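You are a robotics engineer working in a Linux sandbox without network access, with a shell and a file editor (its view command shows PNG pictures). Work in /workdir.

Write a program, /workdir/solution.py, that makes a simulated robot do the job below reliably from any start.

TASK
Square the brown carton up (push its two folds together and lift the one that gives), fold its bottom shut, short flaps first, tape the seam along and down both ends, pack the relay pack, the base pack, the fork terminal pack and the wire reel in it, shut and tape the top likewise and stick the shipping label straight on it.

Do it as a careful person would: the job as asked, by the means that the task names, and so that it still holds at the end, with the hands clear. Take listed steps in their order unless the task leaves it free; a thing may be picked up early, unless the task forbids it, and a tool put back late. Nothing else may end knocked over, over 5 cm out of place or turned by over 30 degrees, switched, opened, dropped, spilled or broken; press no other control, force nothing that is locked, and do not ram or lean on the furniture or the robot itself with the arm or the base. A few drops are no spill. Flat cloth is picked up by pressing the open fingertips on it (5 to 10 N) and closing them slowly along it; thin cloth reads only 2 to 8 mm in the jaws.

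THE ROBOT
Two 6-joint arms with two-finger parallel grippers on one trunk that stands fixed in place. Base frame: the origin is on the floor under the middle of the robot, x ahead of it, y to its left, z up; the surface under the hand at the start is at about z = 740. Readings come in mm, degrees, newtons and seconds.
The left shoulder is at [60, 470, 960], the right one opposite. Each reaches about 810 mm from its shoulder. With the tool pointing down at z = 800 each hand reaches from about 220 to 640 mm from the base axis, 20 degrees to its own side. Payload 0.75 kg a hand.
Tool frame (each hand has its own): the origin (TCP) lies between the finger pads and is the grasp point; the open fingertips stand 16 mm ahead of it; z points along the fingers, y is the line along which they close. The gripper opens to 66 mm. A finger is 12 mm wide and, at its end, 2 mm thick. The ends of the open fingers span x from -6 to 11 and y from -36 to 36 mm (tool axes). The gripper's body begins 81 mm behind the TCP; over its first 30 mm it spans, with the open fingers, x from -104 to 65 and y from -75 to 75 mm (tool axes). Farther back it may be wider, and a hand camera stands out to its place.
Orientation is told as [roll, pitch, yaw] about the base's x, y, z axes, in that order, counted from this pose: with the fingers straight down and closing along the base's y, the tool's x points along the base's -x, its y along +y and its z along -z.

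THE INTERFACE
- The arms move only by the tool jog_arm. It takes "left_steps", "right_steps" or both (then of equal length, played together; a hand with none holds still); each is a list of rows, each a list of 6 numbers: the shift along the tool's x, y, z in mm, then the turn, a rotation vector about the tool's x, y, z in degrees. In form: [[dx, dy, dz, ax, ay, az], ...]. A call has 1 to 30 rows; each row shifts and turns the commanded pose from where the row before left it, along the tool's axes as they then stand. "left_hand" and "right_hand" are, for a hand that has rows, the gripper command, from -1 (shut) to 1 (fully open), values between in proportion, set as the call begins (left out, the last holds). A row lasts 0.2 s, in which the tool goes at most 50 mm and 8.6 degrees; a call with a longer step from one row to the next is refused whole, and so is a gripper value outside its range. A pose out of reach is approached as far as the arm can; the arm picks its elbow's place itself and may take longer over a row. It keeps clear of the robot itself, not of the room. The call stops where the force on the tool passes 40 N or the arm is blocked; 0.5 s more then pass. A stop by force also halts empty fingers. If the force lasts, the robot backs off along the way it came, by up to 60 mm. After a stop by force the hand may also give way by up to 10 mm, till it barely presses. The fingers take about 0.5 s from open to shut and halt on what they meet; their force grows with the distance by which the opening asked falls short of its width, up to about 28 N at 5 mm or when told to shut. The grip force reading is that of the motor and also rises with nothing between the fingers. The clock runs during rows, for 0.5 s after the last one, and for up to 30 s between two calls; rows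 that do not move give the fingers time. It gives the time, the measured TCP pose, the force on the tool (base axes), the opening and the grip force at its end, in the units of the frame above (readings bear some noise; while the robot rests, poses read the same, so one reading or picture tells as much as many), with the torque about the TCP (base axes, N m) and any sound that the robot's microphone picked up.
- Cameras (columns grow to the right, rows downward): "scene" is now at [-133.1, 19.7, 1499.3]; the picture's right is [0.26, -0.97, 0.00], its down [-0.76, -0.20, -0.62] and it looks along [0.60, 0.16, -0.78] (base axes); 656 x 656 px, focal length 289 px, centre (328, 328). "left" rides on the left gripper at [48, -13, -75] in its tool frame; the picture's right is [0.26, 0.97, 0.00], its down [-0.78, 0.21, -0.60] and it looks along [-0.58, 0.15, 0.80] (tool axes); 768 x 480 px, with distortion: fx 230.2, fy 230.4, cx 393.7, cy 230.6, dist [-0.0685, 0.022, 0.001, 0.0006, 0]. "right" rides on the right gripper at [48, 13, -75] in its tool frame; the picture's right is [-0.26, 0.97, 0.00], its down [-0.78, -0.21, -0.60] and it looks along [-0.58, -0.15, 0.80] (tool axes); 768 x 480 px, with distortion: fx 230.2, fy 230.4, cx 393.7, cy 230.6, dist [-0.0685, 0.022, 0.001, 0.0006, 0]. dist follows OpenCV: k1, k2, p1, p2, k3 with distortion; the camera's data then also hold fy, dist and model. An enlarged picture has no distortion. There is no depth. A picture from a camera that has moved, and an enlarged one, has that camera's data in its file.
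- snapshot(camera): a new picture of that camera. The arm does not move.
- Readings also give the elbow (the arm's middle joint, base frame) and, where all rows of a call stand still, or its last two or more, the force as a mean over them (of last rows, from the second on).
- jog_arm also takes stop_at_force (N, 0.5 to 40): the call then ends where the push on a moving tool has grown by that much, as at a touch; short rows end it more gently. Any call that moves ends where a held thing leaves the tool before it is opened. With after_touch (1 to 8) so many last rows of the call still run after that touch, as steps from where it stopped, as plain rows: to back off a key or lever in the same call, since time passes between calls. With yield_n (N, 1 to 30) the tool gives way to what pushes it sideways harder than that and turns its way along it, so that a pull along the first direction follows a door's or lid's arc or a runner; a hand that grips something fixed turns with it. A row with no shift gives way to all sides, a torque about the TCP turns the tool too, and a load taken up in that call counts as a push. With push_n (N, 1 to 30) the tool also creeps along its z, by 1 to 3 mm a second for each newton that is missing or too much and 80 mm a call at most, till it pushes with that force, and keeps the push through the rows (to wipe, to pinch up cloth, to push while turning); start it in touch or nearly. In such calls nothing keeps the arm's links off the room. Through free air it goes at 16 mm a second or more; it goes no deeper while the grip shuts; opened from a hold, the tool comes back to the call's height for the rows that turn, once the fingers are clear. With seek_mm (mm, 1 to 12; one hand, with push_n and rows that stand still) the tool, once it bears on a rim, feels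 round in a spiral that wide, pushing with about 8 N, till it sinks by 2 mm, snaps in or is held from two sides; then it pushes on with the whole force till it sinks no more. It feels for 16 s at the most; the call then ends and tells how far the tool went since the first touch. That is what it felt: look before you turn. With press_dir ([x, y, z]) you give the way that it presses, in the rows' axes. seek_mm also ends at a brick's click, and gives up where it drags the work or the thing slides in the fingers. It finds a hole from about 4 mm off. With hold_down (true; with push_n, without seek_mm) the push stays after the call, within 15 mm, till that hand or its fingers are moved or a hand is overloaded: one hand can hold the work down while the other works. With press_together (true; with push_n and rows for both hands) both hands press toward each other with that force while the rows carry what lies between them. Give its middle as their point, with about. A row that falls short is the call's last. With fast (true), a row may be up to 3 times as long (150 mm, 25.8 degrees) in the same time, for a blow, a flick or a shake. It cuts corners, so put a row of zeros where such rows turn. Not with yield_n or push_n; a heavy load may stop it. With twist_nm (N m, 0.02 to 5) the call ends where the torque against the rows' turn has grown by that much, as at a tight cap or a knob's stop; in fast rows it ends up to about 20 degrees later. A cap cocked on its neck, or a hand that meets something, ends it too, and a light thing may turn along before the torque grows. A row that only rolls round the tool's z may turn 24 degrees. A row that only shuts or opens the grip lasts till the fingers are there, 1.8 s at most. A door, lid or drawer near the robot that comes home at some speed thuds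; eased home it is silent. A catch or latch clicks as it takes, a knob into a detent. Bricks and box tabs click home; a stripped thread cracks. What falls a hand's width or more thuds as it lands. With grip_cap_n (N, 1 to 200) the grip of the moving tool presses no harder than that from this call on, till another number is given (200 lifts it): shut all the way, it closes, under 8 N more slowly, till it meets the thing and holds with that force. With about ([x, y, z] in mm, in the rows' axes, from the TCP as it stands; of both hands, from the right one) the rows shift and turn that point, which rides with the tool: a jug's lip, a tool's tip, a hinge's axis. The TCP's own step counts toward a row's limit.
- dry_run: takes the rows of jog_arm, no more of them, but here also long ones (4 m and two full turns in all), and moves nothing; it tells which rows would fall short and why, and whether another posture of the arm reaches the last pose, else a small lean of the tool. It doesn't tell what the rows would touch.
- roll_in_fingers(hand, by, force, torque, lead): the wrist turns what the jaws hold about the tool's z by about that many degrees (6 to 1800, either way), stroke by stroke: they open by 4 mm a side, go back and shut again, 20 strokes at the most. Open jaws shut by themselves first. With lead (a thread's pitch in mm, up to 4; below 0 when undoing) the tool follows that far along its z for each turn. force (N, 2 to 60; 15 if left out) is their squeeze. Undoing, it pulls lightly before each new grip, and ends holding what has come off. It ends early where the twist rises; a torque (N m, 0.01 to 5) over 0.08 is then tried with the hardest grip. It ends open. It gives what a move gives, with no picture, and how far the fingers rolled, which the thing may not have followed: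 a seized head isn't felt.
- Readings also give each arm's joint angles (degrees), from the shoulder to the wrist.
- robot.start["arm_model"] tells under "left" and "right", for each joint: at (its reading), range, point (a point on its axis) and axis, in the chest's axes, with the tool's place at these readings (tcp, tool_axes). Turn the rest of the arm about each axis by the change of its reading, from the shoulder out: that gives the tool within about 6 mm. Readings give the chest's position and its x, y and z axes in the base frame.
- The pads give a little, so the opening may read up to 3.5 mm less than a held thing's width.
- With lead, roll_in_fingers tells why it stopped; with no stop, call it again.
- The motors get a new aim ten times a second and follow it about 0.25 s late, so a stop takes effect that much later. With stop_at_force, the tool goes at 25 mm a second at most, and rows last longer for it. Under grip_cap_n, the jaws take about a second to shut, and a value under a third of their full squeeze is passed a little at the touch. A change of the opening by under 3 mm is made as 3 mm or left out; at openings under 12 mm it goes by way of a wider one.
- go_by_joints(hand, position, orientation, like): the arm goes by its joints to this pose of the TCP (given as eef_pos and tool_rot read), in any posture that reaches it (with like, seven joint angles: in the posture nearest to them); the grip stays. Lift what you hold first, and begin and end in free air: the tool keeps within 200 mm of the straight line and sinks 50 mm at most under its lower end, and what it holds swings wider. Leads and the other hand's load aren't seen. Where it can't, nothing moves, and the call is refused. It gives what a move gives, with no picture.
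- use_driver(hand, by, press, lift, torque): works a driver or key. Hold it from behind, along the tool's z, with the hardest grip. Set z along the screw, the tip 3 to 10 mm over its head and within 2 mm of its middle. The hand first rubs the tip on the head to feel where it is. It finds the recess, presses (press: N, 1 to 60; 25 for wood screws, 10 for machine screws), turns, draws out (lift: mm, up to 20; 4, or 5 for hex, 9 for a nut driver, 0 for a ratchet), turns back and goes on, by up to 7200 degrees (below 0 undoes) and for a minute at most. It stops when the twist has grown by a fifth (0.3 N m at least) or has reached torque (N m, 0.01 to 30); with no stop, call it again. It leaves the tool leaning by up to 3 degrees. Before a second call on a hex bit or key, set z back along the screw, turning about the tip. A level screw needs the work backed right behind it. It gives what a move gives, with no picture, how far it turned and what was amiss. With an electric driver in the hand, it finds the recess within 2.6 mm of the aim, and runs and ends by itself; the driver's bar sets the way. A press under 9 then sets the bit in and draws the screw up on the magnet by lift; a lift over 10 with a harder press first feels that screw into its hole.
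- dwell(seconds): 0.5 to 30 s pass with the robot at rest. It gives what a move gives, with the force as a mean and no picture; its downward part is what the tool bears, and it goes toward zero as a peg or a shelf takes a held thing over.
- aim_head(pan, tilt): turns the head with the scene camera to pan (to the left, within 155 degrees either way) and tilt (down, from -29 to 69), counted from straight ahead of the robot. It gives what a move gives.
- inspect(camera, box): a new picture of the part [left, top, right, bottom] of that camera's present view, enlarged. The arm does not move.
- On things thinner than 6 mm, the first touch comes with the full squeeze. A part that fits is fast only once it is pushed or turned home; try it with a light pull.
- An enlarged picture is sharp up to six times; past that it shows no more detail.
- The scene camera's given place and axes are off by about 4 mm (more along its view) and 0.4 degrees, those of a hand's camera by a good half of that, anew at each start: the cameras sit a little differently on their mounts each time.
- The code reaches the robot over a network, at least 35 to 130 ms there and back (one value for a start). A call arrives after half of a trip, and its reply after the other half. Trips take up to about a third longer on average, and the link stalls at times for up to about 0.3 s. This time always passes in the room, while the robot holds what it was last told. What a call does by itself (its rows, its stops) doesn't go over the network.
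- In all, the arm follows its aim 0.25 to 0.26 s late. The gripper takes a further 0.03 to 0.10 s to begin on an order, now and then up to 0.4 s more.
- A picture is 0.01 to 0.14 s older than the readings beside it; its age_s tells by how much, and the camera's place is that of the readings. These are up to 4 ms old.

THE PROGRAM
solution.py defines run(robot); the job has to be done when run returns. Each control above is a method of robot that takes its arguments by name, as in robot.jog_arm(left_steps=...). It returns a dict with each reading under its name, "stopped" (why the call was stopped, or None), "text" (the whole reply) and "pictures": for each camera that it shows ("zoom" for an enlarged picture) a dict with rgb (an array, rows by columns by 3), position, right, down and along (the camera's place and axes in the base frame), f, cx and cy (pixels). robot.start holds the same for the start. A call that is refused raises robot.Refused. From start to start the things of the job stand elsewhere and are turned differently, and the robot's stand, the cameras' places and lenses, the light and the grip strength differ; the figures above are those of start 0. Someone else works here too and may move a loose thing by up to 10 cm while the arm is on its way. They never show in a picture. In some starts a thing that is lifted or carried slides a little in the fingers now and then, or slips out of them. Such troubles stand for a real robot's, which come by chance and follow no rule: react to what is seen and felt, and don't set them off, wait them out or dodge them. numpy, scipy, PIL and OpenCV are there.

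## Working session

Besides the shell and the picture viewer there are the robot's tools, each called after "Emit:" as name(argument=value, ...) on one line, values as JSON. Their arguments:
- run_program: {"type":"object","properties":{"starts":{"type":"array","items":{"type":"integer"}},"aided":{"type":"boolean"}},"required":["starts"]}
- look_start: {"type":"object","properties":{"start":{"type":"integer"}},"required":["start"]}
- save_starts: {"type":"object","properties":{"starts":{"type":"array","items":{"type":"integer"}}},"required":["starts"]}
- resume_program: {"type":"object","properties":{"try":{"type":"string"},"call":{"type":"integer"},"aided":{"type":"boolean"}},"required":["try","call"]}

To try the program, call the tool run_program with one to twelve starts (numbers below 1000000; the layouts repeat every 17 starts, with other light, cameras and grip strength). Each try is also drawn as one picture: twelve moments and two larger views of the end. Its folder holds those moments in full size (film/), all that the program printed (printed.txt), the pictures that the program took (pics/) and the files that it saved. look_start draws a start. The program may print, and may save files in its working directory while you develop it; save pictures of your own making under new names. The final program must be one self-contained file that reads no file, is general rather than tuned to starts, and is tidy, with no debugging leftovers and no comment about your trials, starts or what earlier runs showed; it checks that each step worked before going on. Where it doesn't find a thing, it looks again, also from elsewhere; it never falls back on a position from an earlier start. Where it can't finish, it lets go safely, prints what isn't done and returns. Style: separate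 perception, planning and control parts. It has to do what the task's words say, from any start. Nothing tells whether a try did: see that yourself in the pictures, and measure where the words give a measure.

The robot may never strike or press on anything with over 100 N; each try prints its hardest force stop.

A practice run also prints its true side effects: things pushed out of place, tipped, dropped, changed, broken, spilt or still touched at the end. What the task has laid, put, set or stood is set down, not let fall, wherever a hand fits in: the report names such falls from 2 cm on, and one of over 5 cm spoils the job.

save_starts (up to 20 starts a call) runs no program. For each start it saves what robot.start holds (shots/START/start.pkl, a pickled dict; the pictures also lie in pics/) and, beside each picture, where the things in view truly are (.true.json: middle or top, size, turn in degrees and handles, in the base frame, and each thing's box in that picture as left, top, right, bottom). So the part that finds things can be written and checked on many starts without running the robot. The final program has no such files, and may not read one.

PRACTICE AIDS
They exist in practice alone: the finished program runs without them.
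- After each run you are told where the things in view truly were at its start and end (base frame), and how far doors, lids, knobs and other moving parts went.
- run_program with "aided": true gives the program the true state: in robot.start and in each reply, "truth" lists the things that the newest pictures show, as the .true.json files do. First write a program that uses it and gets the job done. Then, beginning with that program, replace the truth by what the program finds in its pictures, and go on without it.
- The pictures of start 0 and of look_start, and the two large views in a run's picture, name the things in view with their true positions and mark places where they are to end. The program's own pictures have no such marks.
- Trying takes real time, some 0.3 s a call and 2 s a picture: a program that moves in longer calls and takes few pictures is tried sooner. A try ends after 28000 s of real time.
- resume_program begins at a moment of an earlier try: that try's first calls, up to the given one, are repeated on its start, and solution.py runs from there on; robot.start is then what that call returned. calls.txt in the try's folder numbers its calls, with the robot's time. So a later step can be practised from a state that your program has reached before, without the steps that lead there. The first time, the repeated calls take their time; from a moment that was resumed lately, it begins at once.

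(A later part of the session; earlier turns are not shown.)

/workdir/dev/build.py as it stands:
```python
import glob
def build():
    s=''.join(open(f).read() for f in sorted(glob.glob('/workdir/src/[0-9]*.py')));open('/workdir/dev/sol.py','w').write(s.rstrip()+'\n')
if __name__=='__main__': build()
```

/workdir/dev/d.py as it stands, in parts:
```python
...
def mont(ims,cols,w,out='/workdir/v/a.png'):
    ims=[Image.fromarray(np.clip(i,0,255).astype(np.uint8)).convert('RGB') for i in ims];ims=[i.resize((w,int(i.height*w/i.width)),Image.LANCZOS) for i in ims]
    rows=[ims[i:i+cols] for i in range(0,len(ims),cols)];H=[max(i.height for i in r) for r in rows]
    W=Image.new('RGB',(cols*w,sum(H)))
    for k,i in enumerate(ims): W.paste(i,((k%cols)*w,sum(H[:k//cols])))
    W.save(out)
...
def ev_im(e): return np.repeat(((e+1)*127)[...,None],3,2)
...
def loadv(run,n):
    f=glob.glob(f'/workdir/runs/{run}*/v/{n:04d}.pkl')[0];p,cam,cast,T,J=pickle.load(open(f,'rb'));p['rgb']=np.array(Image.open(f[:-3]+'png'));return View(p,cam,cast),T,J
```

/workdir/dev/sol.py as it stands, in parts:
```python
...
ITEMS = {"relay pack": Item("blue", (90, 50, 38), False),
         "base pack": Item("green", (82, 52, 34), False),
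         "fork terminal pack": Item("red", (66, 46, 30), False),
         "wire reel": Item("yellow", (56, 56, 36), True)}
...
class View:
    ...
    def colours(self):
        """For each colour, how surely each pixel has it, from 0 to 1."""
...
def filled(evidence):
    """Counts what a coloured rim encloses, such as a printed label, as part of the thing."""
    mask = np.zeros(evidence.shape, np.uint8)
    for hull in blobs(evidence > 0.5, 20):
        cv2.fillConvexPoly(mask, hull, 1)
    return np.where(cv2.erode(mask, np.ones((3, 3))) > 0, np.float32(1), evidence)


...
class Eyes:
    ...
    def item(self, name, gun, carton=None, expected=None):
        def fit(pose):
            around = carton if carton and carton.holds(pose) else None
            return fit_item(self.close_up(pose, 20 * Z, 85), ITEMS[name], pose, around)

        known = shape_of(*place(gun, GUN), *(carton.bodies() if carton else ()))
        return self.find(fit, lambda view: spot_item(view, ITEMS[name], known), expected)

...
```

```bash
cd /workdir; cat src/20_models.py src/30_perception.py src/35_finding.py src/55_eyes.py
```

```text
# ----------------------------------------------------------------------------------------------
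# What the things look like
# ----------------------------------------------------------------------------------------------

TABLE = 740
HALF_LENGTH, HALF_WIDTH, HALF_HEIGHT, FLAP, CARD = 110, 75, 50.7, 75, 3
SHORT_HINGE_DROP = 3.5
CREASE_SECONDS, CREASE_FORCE, CREASE_SHARE = 18, 3, 0.6
WALL_OVERBEND, FLAP_SPREAD = 137, -75
OPEN, SHUT = (0, 0, 0, 0), (90, 90, 90, 90)


def on_table(x, y, yaw, height=0):
    return shift(x, y, TABLE + height) @ rz(yaw)


def spot_of(pose):
    return np.array([*pose[:2, 3], yaw_of(pose)])


def carton_shape(corner=90, upper=OPEN, lower=OPEN):
    """Walls and flaps about the carton's middle. Flap angles, inward, are for the +x, +y, -x and -y sides."""
    across = HALF_WIDTH * np.array([cos(corner), sin(corner), 0])
    bodies = []
    for index in range(4):
        is_long = index % 2
        half = HALF_LENGTH if is_long else HALF_WIDTH
        wall = rz(180 * (index // 2)) @ (shift(*across) @ rz(90) if is_long
                                         else shift(HALF_LENGTH) @ rz(corner - 90)) @ shift(CARD / 2)
        faces = (-CARD / 2, CARD / 2)
        hinge = HALF_HEIGHT - (0 if is_long else SHORT_HINGE_DROP)
        flap = block(faces, (2.3 - half, half - 2.3), (0, FLAP + 0.5))
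        bodies.append(place(wall, block(faces, (-half - 1, half + 1), (-hinge, hinge))))
        bodies.append(place(wall @ shift(z=hinge) @ ry(-upper[index]), flap))
        bodies.append(place(wall @ rx(180) @ shift(z=hinge) @ ry(-lower[index]), flap))
    return np.array(bodies)


class Carton(namedtuple("Carton", "pose is_upright flaps")):
    """A squared carton that stands on its open top flaps, or upright on its bottom; `flaps` are the upper ones."""

    @property
    def middle(self):
        return self.pose @ shift(z=HALF_HEIGHT + (CARD / 2 if self.is_upright else FLAP + 0.5))

    @property
    def rim(self):
        """The frame at the height of the long flaps' hinges."""
        return self.middle @ shift(z=HALF_HEIGHT)

    @property
    def short_flaps(self):
        return self.flaps[::2]

    @property
    def long_flaps(self):
        return self.flaps[1::2]

    def with_short_flaps(self, far, near):
        return self._replace(flaps=(far, self.flaps[1], near, self.flaps[3]))

    def with_long_flaps(self, left, right):
        return self._replace(flaps=(self.flaps[0], left, self.flaps[2], right))

    def local(self, pose):
        return place(inverse(self.pose), pose[:3, 3])

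    def holds(self, pose):
        return bool((np.abs(self.local(pose)[:2]) < (HALF_LENGTH, HALF_WIDTH)).all())

    def bodies(self, corner=90):
        return place(self.middle, carton_shape(corner, self.flaps, SHUT if self.is_upright else OPEN))


def sleeve_middle(rise):
    """The middle of a lying carton, from the middle of its lowest wall; its z points to the bottom flaps."""
    return make_pose((0, -HALF_WIDTH * cos(rise), CARD + HALF_WIDTH * sin(rise)), np.column_stack([-Y, Z, -X]))


def sleeve_shape(rise):
    """The carton lying on a long wall, with its short walls risen from the flat by an angle."""
    return place(sleeve_middle(rise), carton_shape(rise))


MAY_HIDE_CARD = ("dark", "blue", "green", "red")
FLAT_RISE = 2
FLAT_CARTON = sleeve_shape(FLAT_RISE)

Item = namedtuple("Item", "colour size is_round")
ITEMS = {"relay pack": Item("blue", (90, 50, 38), False),
         "base pack": Item("green", (82, 52, 34), False),
         "fork terminal pack": Item("red", (66, 46, 30), False),
         "wire reel": Item("yellow", (56, 56, 36), True)}


def box_shape(long, wide, high):
    return shape_of(block((-long / 2, long / 2), (-wide / 2, wide / 2), (0, high)))


REEL_DISC = shape_of(drum(0, 0, 19.2, (36,)))
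LABEL_LENGTH, LABEL_WIDTH, FEEDER_HEIGHT = 114, 76, 75
LABEL = box_shape(LABEL_LENGTH, LABEL_WIDTH, 0.2)
FED_LABEL = LABEL + FEEDER_HEIGHT * Z
FEEDER = box_shape(118, 120, FEEDER_HEIGHT) + 26 * X

GUN_HEIGHT = 29
GUN_HANDLE = np.vstack([block((-154.5, -26), (-23, -8), (-13, 13)), block((-151, -29), (-26.5, -4.5), (-13, 13)),
                        block((-151, -29), (-23, -8), (-17, 17))])
GUN = shape_of(GUN_HANDLE, drum(34, 10.5, 52.2, (-25, 25), 32))
ROLLER, ROLLER_RADIUS = np.array([141.5, -50.5, 0]), 12
GUN_WITH_TAPE = shape_of(*GUN, np.vstack([drum(*ROLLER[:2], ROLLER_RADIUS, (-24, 24), 12), block((75,), (35,), (-24, 24))]))

HAND_BODY = np.vstack([block((-6, 11), (-36, 36), (0,)), block((-25, 25), (-75, 75), (-97, -127)),
                       block((-104,), (-22, 22), (-106, -151)), block((65,), (-20, 20), (-97,)),
                       block((-35, 35), (-35, 35), (-250,))])


# ----------------------------------------------------------------------------------------------
# Perception: pictures, colours and outlines
# ----------------------------------------------------------------------------------------------

Layer = namedtuple("Layer", "evidence polygons")
Outline = namedtuple("Outline", "body first second share normals")
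Fit = namedtuple("Fit", "values seen agreement")
HIDDEN = 0.15


def ramp(values, zero, one):
    return np.clip((values - zero) / (one - zero), 0, 1)


def camera_pose(picture):
    left, _, right = np.linalg.svd(np.column_stack([picture["right"], picture["down"], picture["along"]]))
    return make_pose(picture["position"], left @ right)


def sample(image, pixels, outside=0):
    return cv2.remap(image, np.float32(pixels), None, cv2.INTER_LINEAR, borderValue=outside)


class View:
    """A picture with its camera's pose. `cast` is the colour in which that camera shows the grey table."""

    def __init__(self, picture, camera, cast=None):
        self.camera = camera
        self.focal = picture["f"]
        self.centre = np.array([picture["cx"], picture["cy"]]) - 0.5
        self.rgb = np.asarray(picture["rgb"])
        self.cast = cast

    def table_colour(self):
        grid = block(range(300, 600, 10), range(-600, 260, 10), (TABLE,))
        colours = sample(self.rgb, self.pixels(grid)[None])[0]
        paleness = colours.min(1)
        return np.median(colours[paleness >= np.percentile(paleness[paleness > 0], 70)], axis=0)

    def pixels(self, points, camera=None):
        local = place(inverse(self.camera if camera is None else camera), points)
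        return local[..., :2] / np.maximum(local[..., 2:], 5) * self.focal + self.centre

    def points(self, pixels, height):
        """Where the rays through pixels meet a level plane."""
        rays = (np.asarray(pixels, float) - self.centre) / self.focal
        rays = np.concatenate([rays, np.ones_like(rays[..., :1])], -1) @ self.camera[:3, :3].T
        return self.camera[:3, 3] + rays * (height - self.camera[2, 3]) / rays[..., 2:]

    def colours(self):
        """For each colour, how surely each pixel has it, from 0 to 1."""
        cast = self.table_colour() if self.cast is None else self.cast
        red, green, blue = np.moveaxis(np.float32((cv2.GaussianBlur(self.rgb, (0, 0), 0.8) + 3.0) / cast), -1, 0)
        light = np.maximum.reduce([red, green, blue])
        warm, cold = np.log(red / green), np.log(blue / green)
        vivid = np.log(light / np.minimum.reduce([red, green, blue]))
        return {
            "card": (ramp(warm - cold, 0.2, 0.36) * ramp(warm, 0.02, 0.1) * ramp(warm, 0.6, 0.5)
                     * ramp(cold, -0.06, -0.14) * ramp(cold, -1.0, -0.8) * ramp(light, 1.5, 1.3)),
            "red": ramp(warm + 0.6 * cold, 0.22, 0.42) * ramp(warm, 0.2, 0.4),
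            "orange": ramp(warm - cold, 0.6, 0.8) * ramp(warm, 0.25, 0.32),
            "yellow": ramp(cold, -0.5, -0.9) * ramp(warm, 0.42, 0.34) * ramp(warm, -0.1, 0),
            "green": ramp(warm, -0.12, -0.3) * ramp(cold, 0, -0.12),
            "blue": ramp(cold - warm, 0.3, 0.55) * ramp(cold, 0.1, 0.2),
            "white": ramp(light, 0.55, 0.85) * ramp(vivid, 0.34, 0.2),
            "dark": ramp(light, 0.5, 0.36) * ramp(vivid, 0.7, 0.5),
            "slate": ramp(light, 0.68, 0.55) * ramp(cold - warm, -0.02, 0.05) * ramp(vivid, 0.5, 0.35),
            "grey": ramp(light, 0.4, 0.5) * ramp(light, 1.45, 1.3) * ramp(vivid, 0.18, 0.12),
        }

    def evidence(self, *wanted, hiding=("dark",)):
        """1 where a pixel has a wanted colour, about 0 where it has one that may hide them, else -1."""
        shown = np.maximum.reduce([self.colours[name] for name in wanted])
        hidden = np.maximum.reduce([shown * 0] + [self.colours[name] for name in hiding])
        return shown + (1 - shown) * ((1 + HIDDEN) * hidden - 1)


def silhouette(polygons, size):
    mask = np.zeros(size, np.float32)
    for corners in np.clip(polygons, -20000, 20000):
        cv2.fillConvexPoly(mask, cv2.convexHull(np.int32(corners * 16)), 1, shift=4)
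    return mask


def outline_points(outline, polygons):
    first, second = polygons[outline.body, outline.first], polygons[outline.body, outline.second]
    return first + (second - first) * outline.share[:, None]


def trace(polygons, size, spacing=6):
    """Points along the joint outline of projected convex bodies, as places on their edges."""
    rows = []
    for body, corners in enumerate(polygons):
        hull = cv2.convexHull(np.float32(corners), returnPoints=False).ravel()
        for first, second in zip(hull, np.roll(hull, -1)):
            edge = corners[second] - corners[first]
            count = min(150, int(length(edge) / spacing + 0.6))
            rows += [(body, first, second, (k + 0.5) / count, *(edge[::-1] * (1, -1) / length(edge)))
                     for k in range(count)]
    rows = np.reshape(rows or [(0, 0, 0, 0, 1, 0)], (-1, 6))
    outline = Outline(*rows[:, :3].T.astype(int), rows[:, 3], rows[:, 4:])
    beyond = outline_points(outline, polygons) + outline.normals * np.reshape((2.5, 7), (2, 1, 1))
    free = sample(silhouette(polygons, size), beyond, outside=1).max(0) < 0.5
    return Outline(*(part[free] for part in outline))


def profiles(evidence, outline, points, reach):
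    """The evidence along each normal of an outline, from inside to outside."""
    if not len(points):
        return np.zeros((0, 2 * reach + 1))
    return sample(evidence, points[:, None] + outline.normals[:, None] * np.arange(-reach, reach + 1)[:, None])


def find_edges(evidence, outline, points, reach):
    """How far out from each outline point the thing's edge is seen, and whether it is seen at all."""
    wide = 8
    sums = np.pad(np.cumsum(profiles(evidence, outline, points, reach + wide), 1), ((0, 0), (1, 0)))
    middle = np.arange(wide, sums.shape[1] - wide)
    steps = [(2 * sums[:, middle] - sums[:, middle - width] - sums[:, middle + width]) / width for width in (wide, 3)]
    offsets = middle - reach - wide - 0.5
    score = steps[0] + steps[1] - 0.5 * np.abs(offsets) / (reach + 5)
    rows, best = np.arange(len(points)), np.clip(score.argmax(1), 1, len(middle) - 2)
    before, peak, after = (score[rows, best + k] for k in (-1, 0, 1))
    fraction = np.clip((after - before) / np.maximum(4 * peak - 2 * before - 2 * after, 1e-3), -0.5, 0.5)
    return offsets[best] + fraction, steps[0][rows, best] > 1.35


def judge(layers, values):
    """The share of the outlines that the pictures confirm, of all and of those that they show."""
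    confirmed = refuted = total = 0
    for evidence, polygons in layers:
        outline = trace(polygons(values), evidence.shape)
        across = profiles(evidence, outline, outline_points(outline, polygons(values)), 6)
        inner, outer = across[:, :3].mean(1), across[:, -3:].mean(1)
        confirmed += np.sum((inner > 0.4) & (outer < -0.4))
        refuted += np.sum((inner < -0.4) | (outer > 0.5))
        total += len(inner)
    return Fit(values, confirmed / max(total, 1), confirmed / max(confirmed + refuted, 1))


def fit_outlines(layers, guess, spread, reaches=(40, 25, 15, 8, 5, 5), noise=4.0):
    """Adjusts values, each held near its guess by its spread, until the outlines lie on the edges seen."""
    guess, spread = np.asarray(guess, float), np.asarray(spread, float)
    scaled = np.zeros(len(guess))
    for reach in reaches:
        values = guess + scaled * spread
        slopes, gaps = [], []
        for evidence, polygons in layers:
            outline = trace(polygons(values), evidence.shape)
            points = outline_points(outline, polygons(values))
            offsets, seen = find_edges(evidence, outline, points, reach)
            moves = [outline_points(outline, polygons(values + nudge)) - points for nudge in np.diag(spread / 100)]
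            slopes.append((np.array(moves) * outline.normals).sum(2).T[seen] * 100)
            gaps.append(offsets[seen])
        slopes, gaps = np.vstack(slopes), np.concatenate(gaps)
        change = np.zeros(len(guess))
        for tolerance in reach / np.array([1, 2, 3, 4, 4]):
            weights = 1 / (1 + ((gaps - slopes @ change) / tolerance) ** 2) / noise ** 2
            change = np.linalg.solve(slopes.T * weights @ slopes + np.eye(len(guess)),
                                     slopes.T * weights @ gaps - scaled)
        scaled += change
    return judge(layers, guess + scaled * spread)


def slide_to_match(view, evidence, shape, spot, within):
    """Slides a shape over the table to where it covers the most evidence; gives that amount and the place."""
    scale = 4
    small = cv2.resize(evidence, None, fx=1 / scale, fy=1 / scale, interpolation=cv2.INTER_AREA)
    spot = np.array(spot, float)
    for reach in (within, within / 4 + 10, 8):
        bodies = place(on_table(*spot), shape)
        middle = bodies.mean((0, 1))
        margin = math.ceil(reach * view.focal / length(middle - view.camera[:3, 3]) / scale)
        mask = silhouette((view.pixels(bodies) + 0.5) / scale - 0.5, small.shape)
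        _, score, _, best = cv2.minMaxLoc(cv2.matchTemplate(np.pad(small, margin), mask, cv2.TM_CCORR))
        spot[:2] += (view.points(view.pixels(middle) + (np.array(best) - margin) * scale, middle[2]) - middle)[:2]
    return score, spot


def best_match(view, evidence, shape, spots, within):
    return max((slide_to_match(view, evidence, shape, spot, within) for spot in spots), key=lambda match: match[0])[1]


def fit_on_table(view, evidence, shape, spot):
    layer = Layer(evidence, lambda values: view.pixels(place(on_table(*values), shape)))
    return fit_outlines([layer], spot, (30, 30, 30))


def calibrate(scene, spot, sightings, mounts):
    """The errors of the joints' readings and of the cameras' mounts, from many views of the flat carton."""
    def corrected(values):
        parts = dict(zip(("scene", "left", "right"), np.reshape(values[3:21], (3, 6))))
        return ({name: mounts[name] @ from_step(step) for name, step in parts.items()},
                dict(zip(SIDE, np.reshape(values[21:], (2, 6)))))

    def polygons(view, name, joints, values):
        true_mounts, offsets = corrected(values)
        carrier = hand_pose(name, joints + offsets[name]) if name in SIDE else np.eye(4)
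        return view.pixels(place(on_table(*values[:3]), FLAT_CARTON), carrier @ true_mounts[name])

    layers = [Layer(view.evidence("card", hiding=MAY_HIDE_CARD), functools.partial(polygons, view, name, joints))
              for name, joints, view in [("scene", None, scene), *sightings]]
    spread = np.repeat((20, 4, 0.4, 1.8, 0.25, 1.8, 0.25, 0.8, 2.5, 0.8, 2.5), 3)
    fit = fit_outlines(layers, np.r_[spot, np.zeros(30)], spread, reaches=(90, 60, 40, 25, 15, 8, 5, 5))
    return fit, *corrected(fit.values)


# ----------------------------------------------------------------------------------------------
# Perception: the things of the job
# ----------------------------------------------------------------------------------------------

Thing = namedtuple("Thing", "pose size")
Sleeve = namedtuple("Sleeve", "pose rise")
Bench = namedtuple("Bench", "near far left")
WIDE_REACHES = (50, 30, 20, 12, 8, 5)


def require(fit, what, seen=0.45, agreement=0.8):
    if fit.seen < seen or fit.agreement < agreement:
        raise Setback(f"the {what} is not seen as expected")
    return fit.values


def blobs(mask, least_area):
    contours, _ = cv2.findContours(np.uint8(mask), cv2.RETR_EXTERNAL, cv2.CHAIN_APPROX_SIMPLE)
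    return [hull for hull in map(cv2.convexHull, contours) if cv2.contourArea(hull) >= least_area]


def filled(evidence):
    """Counts what a coloured rim encloses, such as a printed label, as part of the thing."""
    mask = np.zeros(evidence.shape, np.uint8)
    for hull in blobs(evidence > 0.5, 20):
        cv2.fillConvexPoly(mask, hull, 1)
    return np.where(cv2.erode(mask, np.ones((3, 3))) > 0, np.float32(1), evidence)


def without(view, evidence, bodies):
    """The evidence with what belongs to other known bodies struck out."""
    mask = cv2.dilate(silhouette(view.pixels(bodies), evidence.shape), np.ones((9, 9)))
    return np.minimum(evidence, 1 - mask)


def find_bench(view, known):
    """The table's near and left edges, and the foot of the leaflet, which stands below its brown drawings."""
    xs, ys = np.arange(180, 420, 2), np.arange(-500, 600, 2)
    grey = sample(view.colours["grey"], view.pixels(block(xs, ys, (TABLE,))).reshape(len(xs), -1, 2))
    near = np.argmin(np.cumsum(grey[:, ys < 200].mean(1) - 0.42)[xs < 320])
    strip = grey[near + 3:near + 22, ys >= 0].mean(0)
    drawings = without(view, view.evidence("card", "orange"), known) > 0.5
    feet = [view.points(hull[:, 0], TABLE + 22) for hull in blobs(drawings, 100)]
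    feet = [foot[:, 0].min() for foot in feet if foot[:, 0].min() > xs[near] + 340 and abs(foot[:, 1].mean()) < 480]
    return Bench(xs[near], min(feet, default=xs[near] + 390), 2 * np.argmax(np.cumsum(strip - 0.6)))


def spot_item(view, item, known):
    """The rough place of an item in a view of the whole table."""
    evidence = without(view, filled(view.evidence(item.colour, hiding=())), known)
    shape = shape_of(drum(0, 0, item.size[1] / 2, (6, item.size[2])))
    score, spot = slide_to_match(view, np.maximum(evidence, -0.1), shape, (430, 50, 0), 420)
    if score < 3:
        raise Setback(f"nothing {item.colour} is in view")
    return on_table(*spot)


def fit_item(view, item, rough, carton=None):
    """An item's place in a close view, with its size as it lies. Other items or a carton's near end may hide some."""
    floor = rough[2, 3] - TABLE
    evidence = view.evidence(item.colour, hiding=() if item.is_round or carton else ("dark",))
    shown = np.maximum.reduce([filled(view.colours[other.colour]) for other in ITEMS.values() if other != item]) < 0.5
    if carton:
        shown &= silhouette(view.pixels(carton.bodies()[6:8]), evidence.shape) == 0
    if item.is_round:
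        ringed = evidence - cv2.blur(evidence, (45, 45)) + 2 * cv2.blur(view.colours["dark"], (45, 45)) * (evidence > 0)
        spot = best_match(view, evidence + ringed, REEL_DISC + floor * Z, [(*rough[:2, 3], 0)], 30)
        x, y, _ = require(fit_on_table(view, evidence * shown, REEL_DISC + floor * Z, spot), "reel")
        return Thing(on_table(x, y, 0, floor), item.size)
    evidence, fits = filled(evidence) * shown, {}
    spots = [spot_of(rough) + (0, 0, turn) for turn in ([0] if carton else range(0, 180, 15))]
    for size in (item.size, *(tuple(np.take(item.size, order)) for order in ((0, 2, 1), (1, 2, 0)))):
        shape = box_shape(*size) + floor * Z
        fits[size] = fit_on_table(view, evidence, shape, best_match(view, evidence, shape, spots, 40))
    size = max(fits, key=lambda size: fits[size].agreement + (0.3 if carton else 0.1) * (size == item.size))
    return Thing(on_table(*require(fits[size], f"{item.colour} pack", 0.2 if carton else 0.45, 0.7), floor), size)


def colour_share(view, colour, points):
    return float(sample(view.colours[colour], view.pixels(points)[None]).mean())


def shows_in_carton(view, item, carton):
    mouth = place(carton.rim, block(range(-60, HALF_LENGTH, 2), range(4 - HALF_WIDTH, HALF_WIDTH - 4, 2), (0,)))
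    return colour_share(view, item.colour, mouth) > 0.008


def spot_feeder(view):
    behind_base = silhouette(view.pixels(shape_of(block((330, 900), (-900, 700), (TABLE,)))), view.rgb.shape[:2])
    return on_table(*best_match(view, view.colours["slate"] * behind_base - 0.25, FEEDER, [(560, 80, 0)], 220))


def label_evidence(view):
    return cv2.morphologyEx(view.evidence("white", hiding=()), cv2.MORPH_CLOSE, np.ones((7, 7)))


def fit_fed_label(view, rough):
    """The label on its feeder; its x points from the overhanging end to the other."""
    spots = [(*rough[:2, 3], yaw) for yaw in range(-40, 41, 10)]
    feeder = best_match(view, view.colours["slate"] - 0.25, FEEDER, spots, 50)
    return on_table(*require(fit_on_table(view, label_evidence(view), FED_LABEL, feeder), "label", agreement=0.7))


def spot_gun(view):
    spots = [(480, -550, yaw) for yaw in range(-180, 180, 15)]
    return on_table(*best_match(view, view.evidence("red", "orange"), GUN + GUN_HEIGHT * Z, spots, 300), GUN_HEIGHT)


def fit_lying_gun(view, rough):
    evidence, shape = view.evidence("red", "orange"), GUN + GUN_HEIGHT * Z
    spot = best_match(view, evidence, shape, [(*rough[:2, 3], yaw_of(rough) + a) for a in (-12, 0, 12)], 30)
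    return on_table(*require(fit_on_table(view, evidence, shape, spot), "tape gun", 0.3, 0.7), GUN_HEIGHT)


def fit_held_gun(view, rough):
    layer = Layer(view.evidence("red", "orange"),
                  lambda values: view.pixels(place(rough @ shift(-50) @ from_step(values) @ shift(50), GUN_WITH_TAPE)))
    fit = fit_outlines([layer], np.zeros(6), (8, 3, 10, 6, 8, 2), (120, 80, *WIDE_REACHES))
    return rough @ shift(-50) @ from_step(require(fit, "tape gun in the hand", 0.4, 0.75)) @ shift(50)


def spot_sleeve(view):
    """The rough place of the lying carton and the rise of its short walls."""
    evidence = view.evidence("card", hiding=())
    matches = [(*slide_to_match(view, evidence, sleeve_shape(rise), (400, -120, yaw), 300), rise)
               for rise in (FLAT_RISE, 30, 60, 90) for yaw in range(-60, 61, 12)]
    _, spot, rise = max(matches, key=lambda match: match[0])
    return Sleeve(on_table(*spot), rise)


def fit_sleeve(view, rough):
    layer = Layer(view.evidence("card", hiding=MAY_HIDE_CARD),
                  lambda values: view.pixels(place(on_table(*values[:3]), sleeve_shape(values[3]))))
    _, spot = slide_to_match(view, layer.evidence, sleeve_shape(rough.rise), spot_of(rough.pose), 40)
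    fit = fit_outlines([layer], (*spot, rough.rise), (30, 30, 20, 1 + abs(rough.rise) / 3), WIDE_REACHES)
    *spot, rise = require(fit, "lying carton", 0.4, 0.65)
    return Sleeve(on_table(*spot), rise)


def has_given(view, sleeve):
    """Whether the lifted fold has opened the carton, rather than tilted it as a whole."""
    tilt = (sleeve.rise - FLAT_RISE) * HALF_WIDTH / (HALF_WIDTH + HALF_LENGTH)
    shapes = sleeve_shape(sleeve.rise), place(shift(y=HALF_LENGTH) @ rx(-tilt) @ shift(y=-HALF_LENGTH), FLAT_CARTON)
    evidence = view.evidence("card", hiding=MAY_HIDE_CARD)
    opened, tilted = (fit_on_table(view, evidence, shape, spot_of(sleeve.pose)) for shape in shapes)
    return opened.agreement > tilted.agreement


def spot_carton(view, carton):
    shape = carton._replace(pose=np.eye(4)).bodies()
    spots = [spot_of(carton.pose) + (0, 0, turn) for turn in range(-90, 90, 12)]
    return carton._replace(pose=on_table(*best_match(view, view.evidence("card", hiding=()), shape, spots, 200)))


def fit_carton(view, rough):
    """The standing carton's place, and the angles of those flaps that show in its outline."""
    def fitted(values):
        return Carton(on_table(*values[:3]), rough.is_upright, tuple(values[4:]))

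    def fit_from(guess):
        _, spot = slide_to_match(view, layer.evidence, guess._replace(pose=np.eye(4)).bodies(), spot_of(guess.pose), 30)
        spread = (20, 20, 15, 3, *(2 if angle > 70 else 15 for angle in guess.flaps))
        return fit_outlines([layer], (*spot, 90, *guess.flaps), spread, WIDE_REACHES)

    layer = Layer(view.evidence("card", "orange", hiding=MAY_HIDE_CARD),
                  lambda values: view.pixels(fitted(values).bodies(values[3])))
    fit = fit_from(rough)
    if fit.agreement < 0.8:
        others = [fit_from(rough.with_long_flaps(*angles))
                  for angles in ((-40, -40), (0, 0), (0, 54), (54, 0), (54, 54), (90, 90))]
        fit = max([fit, *others], key=lambda other: other.agreement + 0.06 * (other is fit))
    return fitted(require(fit, "carton", 0.35, 0.7))


def tape_gaps(view, carton):
    """The number of places on the seam and the near end that are no yellower than the card beside them."""
    def yellowness(x, ys, z):
        red, _, blue = np.median(sample(view.rgb, view.pixels(place(carton.rim, block((x,), ys, (z,))))[None])[0], 0)
        return math.log((red + 3) / (blue + 3))

    places = [(x, CARD / 2) for x in range(-102, 103, 12)] + [(-HALF_LENGTH - CARD, z) for z in (-12, -24, -36)]
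    return sum(yellowness(x, range(-14, 15), z) - yellowness(x, np.r_[-55:-36, 36:55], z) < 0.2 for x, z in places)


def fit_stuck_label(view, carton):
    """The label's pose on the carton's top."""
    top = place(carton.rim, box_shape(2 * HALF_LENGTH, 2 * HALF_WIDTH, CARD / 2))
    evidence = label_evidence(view) * silhouette(view.pixels(top), view.rgb.shape[:2])
    height = top[..., 2].max() - TABLE
    spot = best_match(view, evidence, LABEL + height * Z, [spot_of(carton.pose)], 60)
    return on_table(*require(fit_on_table(view, evidence, LABEL + height * Z, spot), "stuck label", 0.4, 0.7), height)


class Eyes:
    """Takes the pictures in which things are found, and looks again from elsewhere where one is missed."""

    WHOLE_TABLE = block((200, 760), (-820, 520), (TABLE,))

    def __init__(self, robot):
        self.robot = robot

    def overview(self):
        return self.robot.look("scene", self.WHOLE_TABLE)

    def close_up(self, pose, shape, margin):
        points = place(pose, np.reshape(shape, (-1, 3)))
        return self.robot.look("scene", points[:, None] + block((-margin, margin), (-margin, margin), (0,)))

    def find(self, fit, spot, expected):
        """Fits a thing where it is expected, else where it is spotted, at last with the head turned."""
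        if expected is not None:
            with contextlib.suppress(Setback):
                return fit(expected)
        with contextlib.suppress(Setback):
            return fit(spot(self.overview()))
        with self.robot.head_turned():
            return fit(spot(self.overview()))

    def item(self, name, gun, carton=None, expected=None):
        def fit(pose):
            around = carton if carton and carton.holds(pose) else None
            return fit_item(self.close_up(pose, 20 * Z, 85), ITEMS[name], pose, around)

        known = shape_of(*place(gun, GUN), *(carton.bodies() if carton else ()))
        return self.find(fit, lambda view: spot_item(view, ITEMS[name], known), expected)

    def fed_label(self, expected=None):
        return self.find(lambda pose: fit_fed_label(self.close_up(pose, FEEDER, 55), pose), spot_feeder, expected)

    def lying_gun(self, expected=None):
        return self.find(lambda pose: fit_lying_gun(self.close_up(pose, GUN, 50), pose), spot_gun, expected)

    def sleeve(self, expected=None):
        return self.find(lambda rough: fit_sleeve(self.close_up(rough.pose, sleeve_shape(rough.rise), 60), rough),
                         spot_sleeve, expected)

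    def view_of(self, carton):
        return self.close_up(np.eye(4), carton.bodies(), 60)

    def carton(self, expected):
        return self.find(lambda rough: fit_carton(self.view_of(rough), rough),
                         lambda view: spot_carton(view, expected), expected)

    def is_label_fed(self, label):
        spots = place(label, block(range(0, 50, 2), range(-30, 31, 2), (FEEDER_HEIGHT,)))
        return colour_share(self.close_up(label, FEEDER, 55), "white", spots) > 0.4
```

```bash
cd /workdir; cat dev/d.py dev/m.py dev/ed.py; for s in 106 110 114 116; do echo == $s; grep -n -B3 SETBACK runs/095_start$s/log.txt | head -14 | cut -c1-170; done
```

```text
import sys,pickle,glob;sys.path.insert(0,'/workdir/dev')
import build;build.build()
from sol import *
import sol
from PIL import Image,ImageDraw
np.set_printoptions(precision=2,suppress=True,linewidth=170)
def loadD(pat='06[02]*'): return {f.split('/')[-2]:pickle.load(open(f,'rb')) for f in sorted(glob.glob(f'/workdir/runs/{pat}/D.pkl'))}
def mont(ims,cols,w,out='/workdir/v/a.png'):
    ims=[Image.fromarray(np.clip(i,0,255).astype(np.uint8)).convert('RGB') for i in ims];ims=[i.resize((w,int(i.height*w/i.width)),Image.LANCZOS) for i in ims]
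    rows=[ims[i:i+cols] for i in range(0,len(ims),cols)];H=[max(i.height for i in r) for r in rows]
    W=Image.new('RGB',(cols*w,sum(H)))
    for k,i in enumerate(ims): W.paste(i,((k%cols)*w,sum(H[:k//cols])))
    W.save(out)
import os,json
if os.path.exists('/workdir/v/a.png'): os.remove('/workdir/v/a.png')
def shot_truth(s):
    T={}
    for f in glob.glob(f'/workdir/shots/{s}/pics/*.true.json'):
        tr=json.load(open(f));T.update({t['name']:t for t in (tr if isinstance(tr,list) else tr['things'])})
    return T
def true_flat(T):
    t=T['brown carton inside'];return on_table(*t['top'][:2],t['yaw']+90)@shift(44.5)
def overlay(view,polys,col=(0,255,0),im=None):
    im=np.ascontiguousarray(view.rgb).copy() if im is None else im
    o=trace(polys,im.shape[:2],4)
    for p in outline_points(o,polys): cv2.circle(im,(int(p[0]*16),int(p[1]*16)),10,col,-1,cv2.LINE_AA,4)
    return im
def ev_im(e): return np.repeat(((e+1)*127)[...,None],3,2)
def fixcast(D,name=None):
    c=D['wide'].table_colour()
    for k,v in D.items():
        if isinstance(v,View): v.cast=c
    for h in SIDE:
        c=np.median([v.table_colour() for q,v in D[h]],0)
        for q,v in D[h]: v.cast=c
def loadv(run,n):
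    f=glob.glob(f'/workdir/runs/{run}*/v/{n:04d}.pkl')[0];p,cam,cast,T,J=pickle.load(open(f,'rb'));p['rgb']=np.array(Image.open(f[:-3]+'png'));return View(p,cam,cast),T,J
import sys,glob,os
from PIL import Image,ImageDraw
# usage: m.py run cols width pattern...
run=sorted(glob.glob(f'/workdir/runs/{sys.argv[1]}*'))[-1] if sys.argv[1]!='-' else sorted(glob.glob('/workdir/runs/*'))[-1]
cols=int(sys.argv[2]);w=int(sys.argv[3])
fs=[f for p in sys.argv[4:] for f in sorted(glob.glob(f'{run}/{p}.png'))]
ims=[Image.open(f).convert('RGB') for f in fs];ims=[i.resize((w,int(i.height*w/i.width)),Image.LANCZOS) for i in ims]
rows=[ims[i:i+cols] for i in range(0,len(ims),cols)];H=[max(i.height for i in r) for r in rows]
W=Image.new('RGB',(cols*w,sum(H)));d=ImageDraw.Draw(W)
for k,(f,i) in enumerate(zip(fs,ims)):
    xy=((k%cols)*w,sum(H[:k//cols]));W.paste(i,xy);d.text((xy[0]+3,xy[1]+2),os.path.basename(f)[:-4],fill=(255,255,0),stroke_width=1,stroke_fill=(0,0,0))
W.save('/workdir/v/a.png');print(run,W.size)
def sub(f,a,b,n=1):
    import glob
    f=glob.glob(f'/workdir/src/{f}*')[0];s=open(f).read();assert s.count(a)>=1,(f,a);assert n==0 or s.count(a)==n,(f,a,s.count(a));open(f,'w').write(s.replace(a,b))
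def put(f,name,text):
    """replace a top-level def or a method"""
    import glob,re
    f=glob.glob(f'/workdir/src/{f}*')[0];s=open(f).read();m=re.search(rf'^( *)def {name}\(',s,re.M);assert m,name;ind=len(m[1])
    L=s[m.start():].split('\n');k=1
    while k<len(L) and (not L[k].strip() or len(L[k])-len(L[k].lstrip())>ind): k+=1
    while not L[k-1].strip(): k-=1
    open(f,'w').write(s[:m.start()]+text.strip('\n')+'\n'+'\n'.join(L[k:]))
def add(f,text,method=False):
    import glob
    f=glob.glob(f'/workdir/src/{f}*')[0];s=open(f).read().rstrip('\n');open(f,'w').write(s+('\n\n' if method else '\n\n\n')+text.strip('\n')+'\n\n\n')
== 106
171-   fit red pack [489.3 279.5  -0.3] 0.31 1.00
172-175 t308 aim_ find_item:1831  kw=2
173-176 t308 snap find_item:1831  kw=2 taken
174:SETBACK the red pack is not seen as expected
--
189-   fit red pack [489.3 279.5  -0.3] 0.33 1.00
190-186 t316 aim_ find_item:1831  kw=2
191-187 t316 snap find_item:1831  kw=2 taken
192:SETBACK the red pack is not seen as expected
--
207-   fit red pack [489.3 279.6  -0.3] 0.32 1.00
208-197 t324 aim_ find_item:1831  kw=2
209-198 t324 snap find_item:1831  kw=2 taken
210:SETBACK the red pack is not seen as expected
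== 110
154-   fit blue pack [503.2 239.5   0. ] 0.39 1.00
155-159 t276 aim_ find_item:1831  C[ 481 -288  742] y-61 t0 kw=2
156-160 t276 snap find_item:1831  kw=2 taken
157:SETBACK the blue pack is not seen as expected
--
168-   fit blue pack [503.2 239.6  -0. ] 0.38 1.00
169-168 t283 aim_ find_item:1831  C[ 481 -288  742] y-61 t0 kw=2
170-169 t283 snap find_item:1831  kw=2 taken
171:SETBACK the blue pack is not seen as expected
--
182-   fit blue pack [503.1 239.5  -0. ] 0.37 0.98
183-177 t290 aim_ find_item:1831  C[ 481 -288  742] y-61 t0 kw=2
184-178 t290 snap find_item:1831  kw=2 taken
185:SETBACK the blue pack is not seen as expected
== 114
157-   fit green pack [348.5 273.4  -0.5] 0.44 0.95
158-160 t284 aim_ find_item:1831  kw=2
159-161 t284 snap find_item:1831  kw=2 taken
160:SETBACK the green pack is not seen as expected
--
185-   fit red pack [428.5 277.3  -0.1] 0.29 1.00
186-179 t298 aim_ find_item:1831  kw=2
187-180 t298 snap find_item:1831  kw=2 taken
188:SETBACK the red pack is not seen as expected
--
201-   fit green pack [348.5 273.4  -0.5] 0.44 0.95
202-189 t306 aim_ find_item:1831  kw=2
203-190 t306 snap find_item:1831  kw=2 taken
204:SETBACK the green pack is not seen as expected
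== 116
67-83 t121 jog_ take_item:1839  l[317 150  85] o66 kw=2 lw=2
68-84 t121 insp find_item:1831  
69-   fit green pack [366.2  83.4 102.6] 0.99 1.00
70:SETBACK the base pack was moved
--
138-   fit blue pack [307.7 -96.5  -1.3] 0.33 1.00
139-142 t226 aim_ find_item:1831  C[ 362 -291  742] y-64 t0 kw=2 lw=2
140-143 t226 snap find_item:1831  C[ 362 -291  742] y-64 t0 kw=2 lw=2 taken
141:SETBACK the blue pack is not seen as expected
--
158-   fit blue pack [307.8 -96.4  -1.3] 0.31 1.00
159-159 t250 aim_ find_item:1831  C[ 362 -291  742] y-64 t0 kw=2 lw=2
160-160 t250 snap find_item:1831  C[ 362 -291  742] y-64 t0 kw=2 lw=2 taken
161:SETBACK the blue pack is not seen as expected
```

```bash
cd /workdir; ls runs/095_start106/v | tail -12 | tr '\n' ' '; python3 - <<'E'
import sys;sys.path.insert(0,'dev')
from d import *
ims=[]
for run,n in (('095_start106',176),('095_start110',160),('095_start114',161),('095_start116',143)):
    ns=sorted(int(f[-8:-4]) for f in glob.glob(f'runs/{run}/v/*.png'))
    ns=[k for k in ns if k<=n][-5:]
    print(run,ns)
    ims.append(loadv(run,ns[0])[0].rgb);ims.append(loadv(run,ns[1])[0].rgb)
mont(ims,4,480)
E
```

```text
0199.pkl 0199.png 0200.pkl 0200.png 0201.pkl 0201.png 0202.pkl 0202.png 0205.pkl 0205.png 0206.pkl 0206.png 095_start106 [168, 169, 170, 173, 174]
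095_start110 [152, 153, 154, 157, 158]
095_start114 [153, 154, 155, 158, 159]
095_start116 [135, 136, 137, 140, 141]
```

View /workdir/v/a.png

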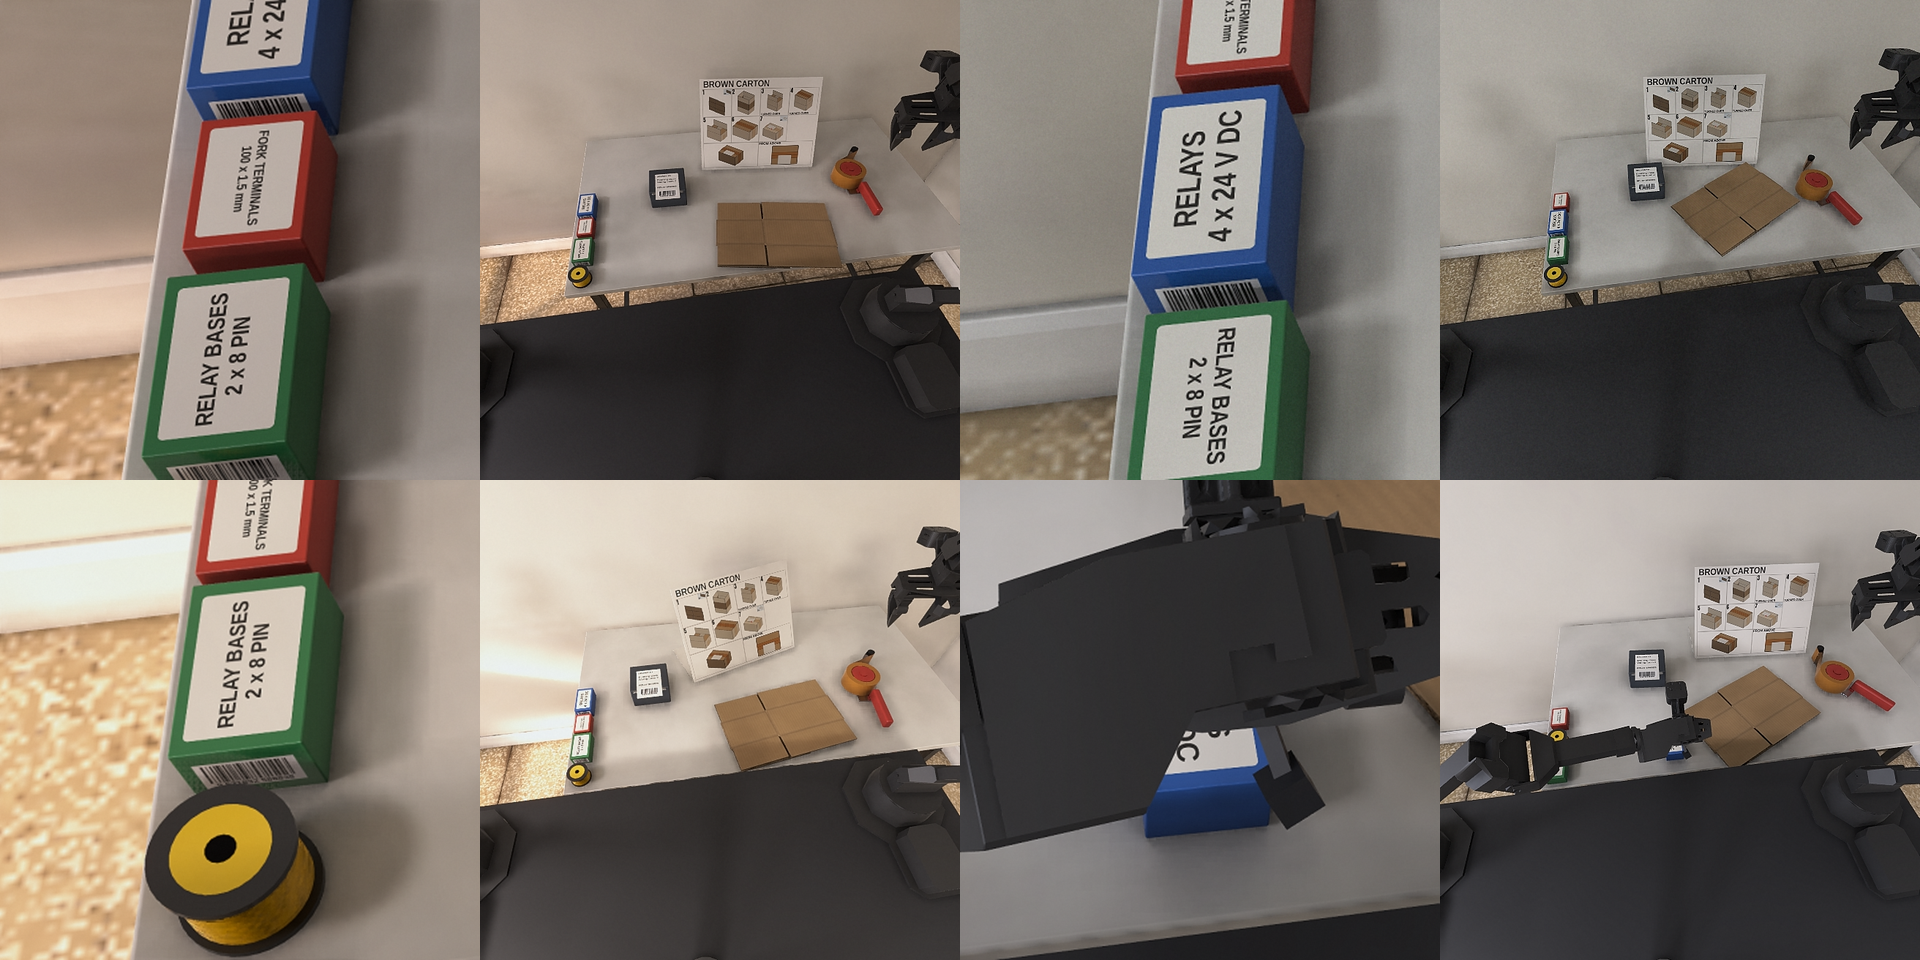

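```bash
cd /workdir; python3 - <<'E'
import sys;sys.path.insert(0,'dev')
from d import *
ims=[]
for run,n,name in (('095_start106',168,'fork terminal pack'),('095_start110',152,'relay pack'),('095_start114',153,'base pack'),('095_start116',135,'relay pack')):
    view,T,J=loadv(run,n);item=ITEMS[name]
    evidence = view.evidence(item.colour, hiding=("dark",))
    shown = np.maximum.reduce([filled(view.colours[other.colour]) for other in ITEMS.values() if other != item]) < 0.5
    ims.append(ev_im(filled(evidence)*shown))
    print(T.get(name))
mont(ims,4,400)
E
```

```text
{'name': 'fork terminal pack', 'centre': [492.0, 277.0, 755.0], 'size': [46.0, 66.0, 30.0], 'yaw': 89.0, 'tilt': 0, 'foot_top_z': [740.0, 770.0], 'n': 168}
{'name': 'relay pack', 'centre': [503.0, 234.0, 759.0], 'size': [50.0, 90.0, 38.0], 'yaw': -91.0, 'tilt': 0, 'foot_top_z': [740.0, 778.0], 'n': 152}
{'name': 'base pack', 'centre': [354.0, 280.0, 757.0], 'size': [52.0, 82.0, 34.0], 'yaw': -90.0, 'tilt': 0, 'foot_top_z': [740.0, 774.0], 'n': 153}
{'name': 'relay pack', 'centre': [309.0, -97.0, 759.0], 'size': [50.0, 90.0, 38.0], 'yaw': 89.0, 'tilt': 0, 'foot_top_z': [740.0, 778.0], 'n': 135}
```

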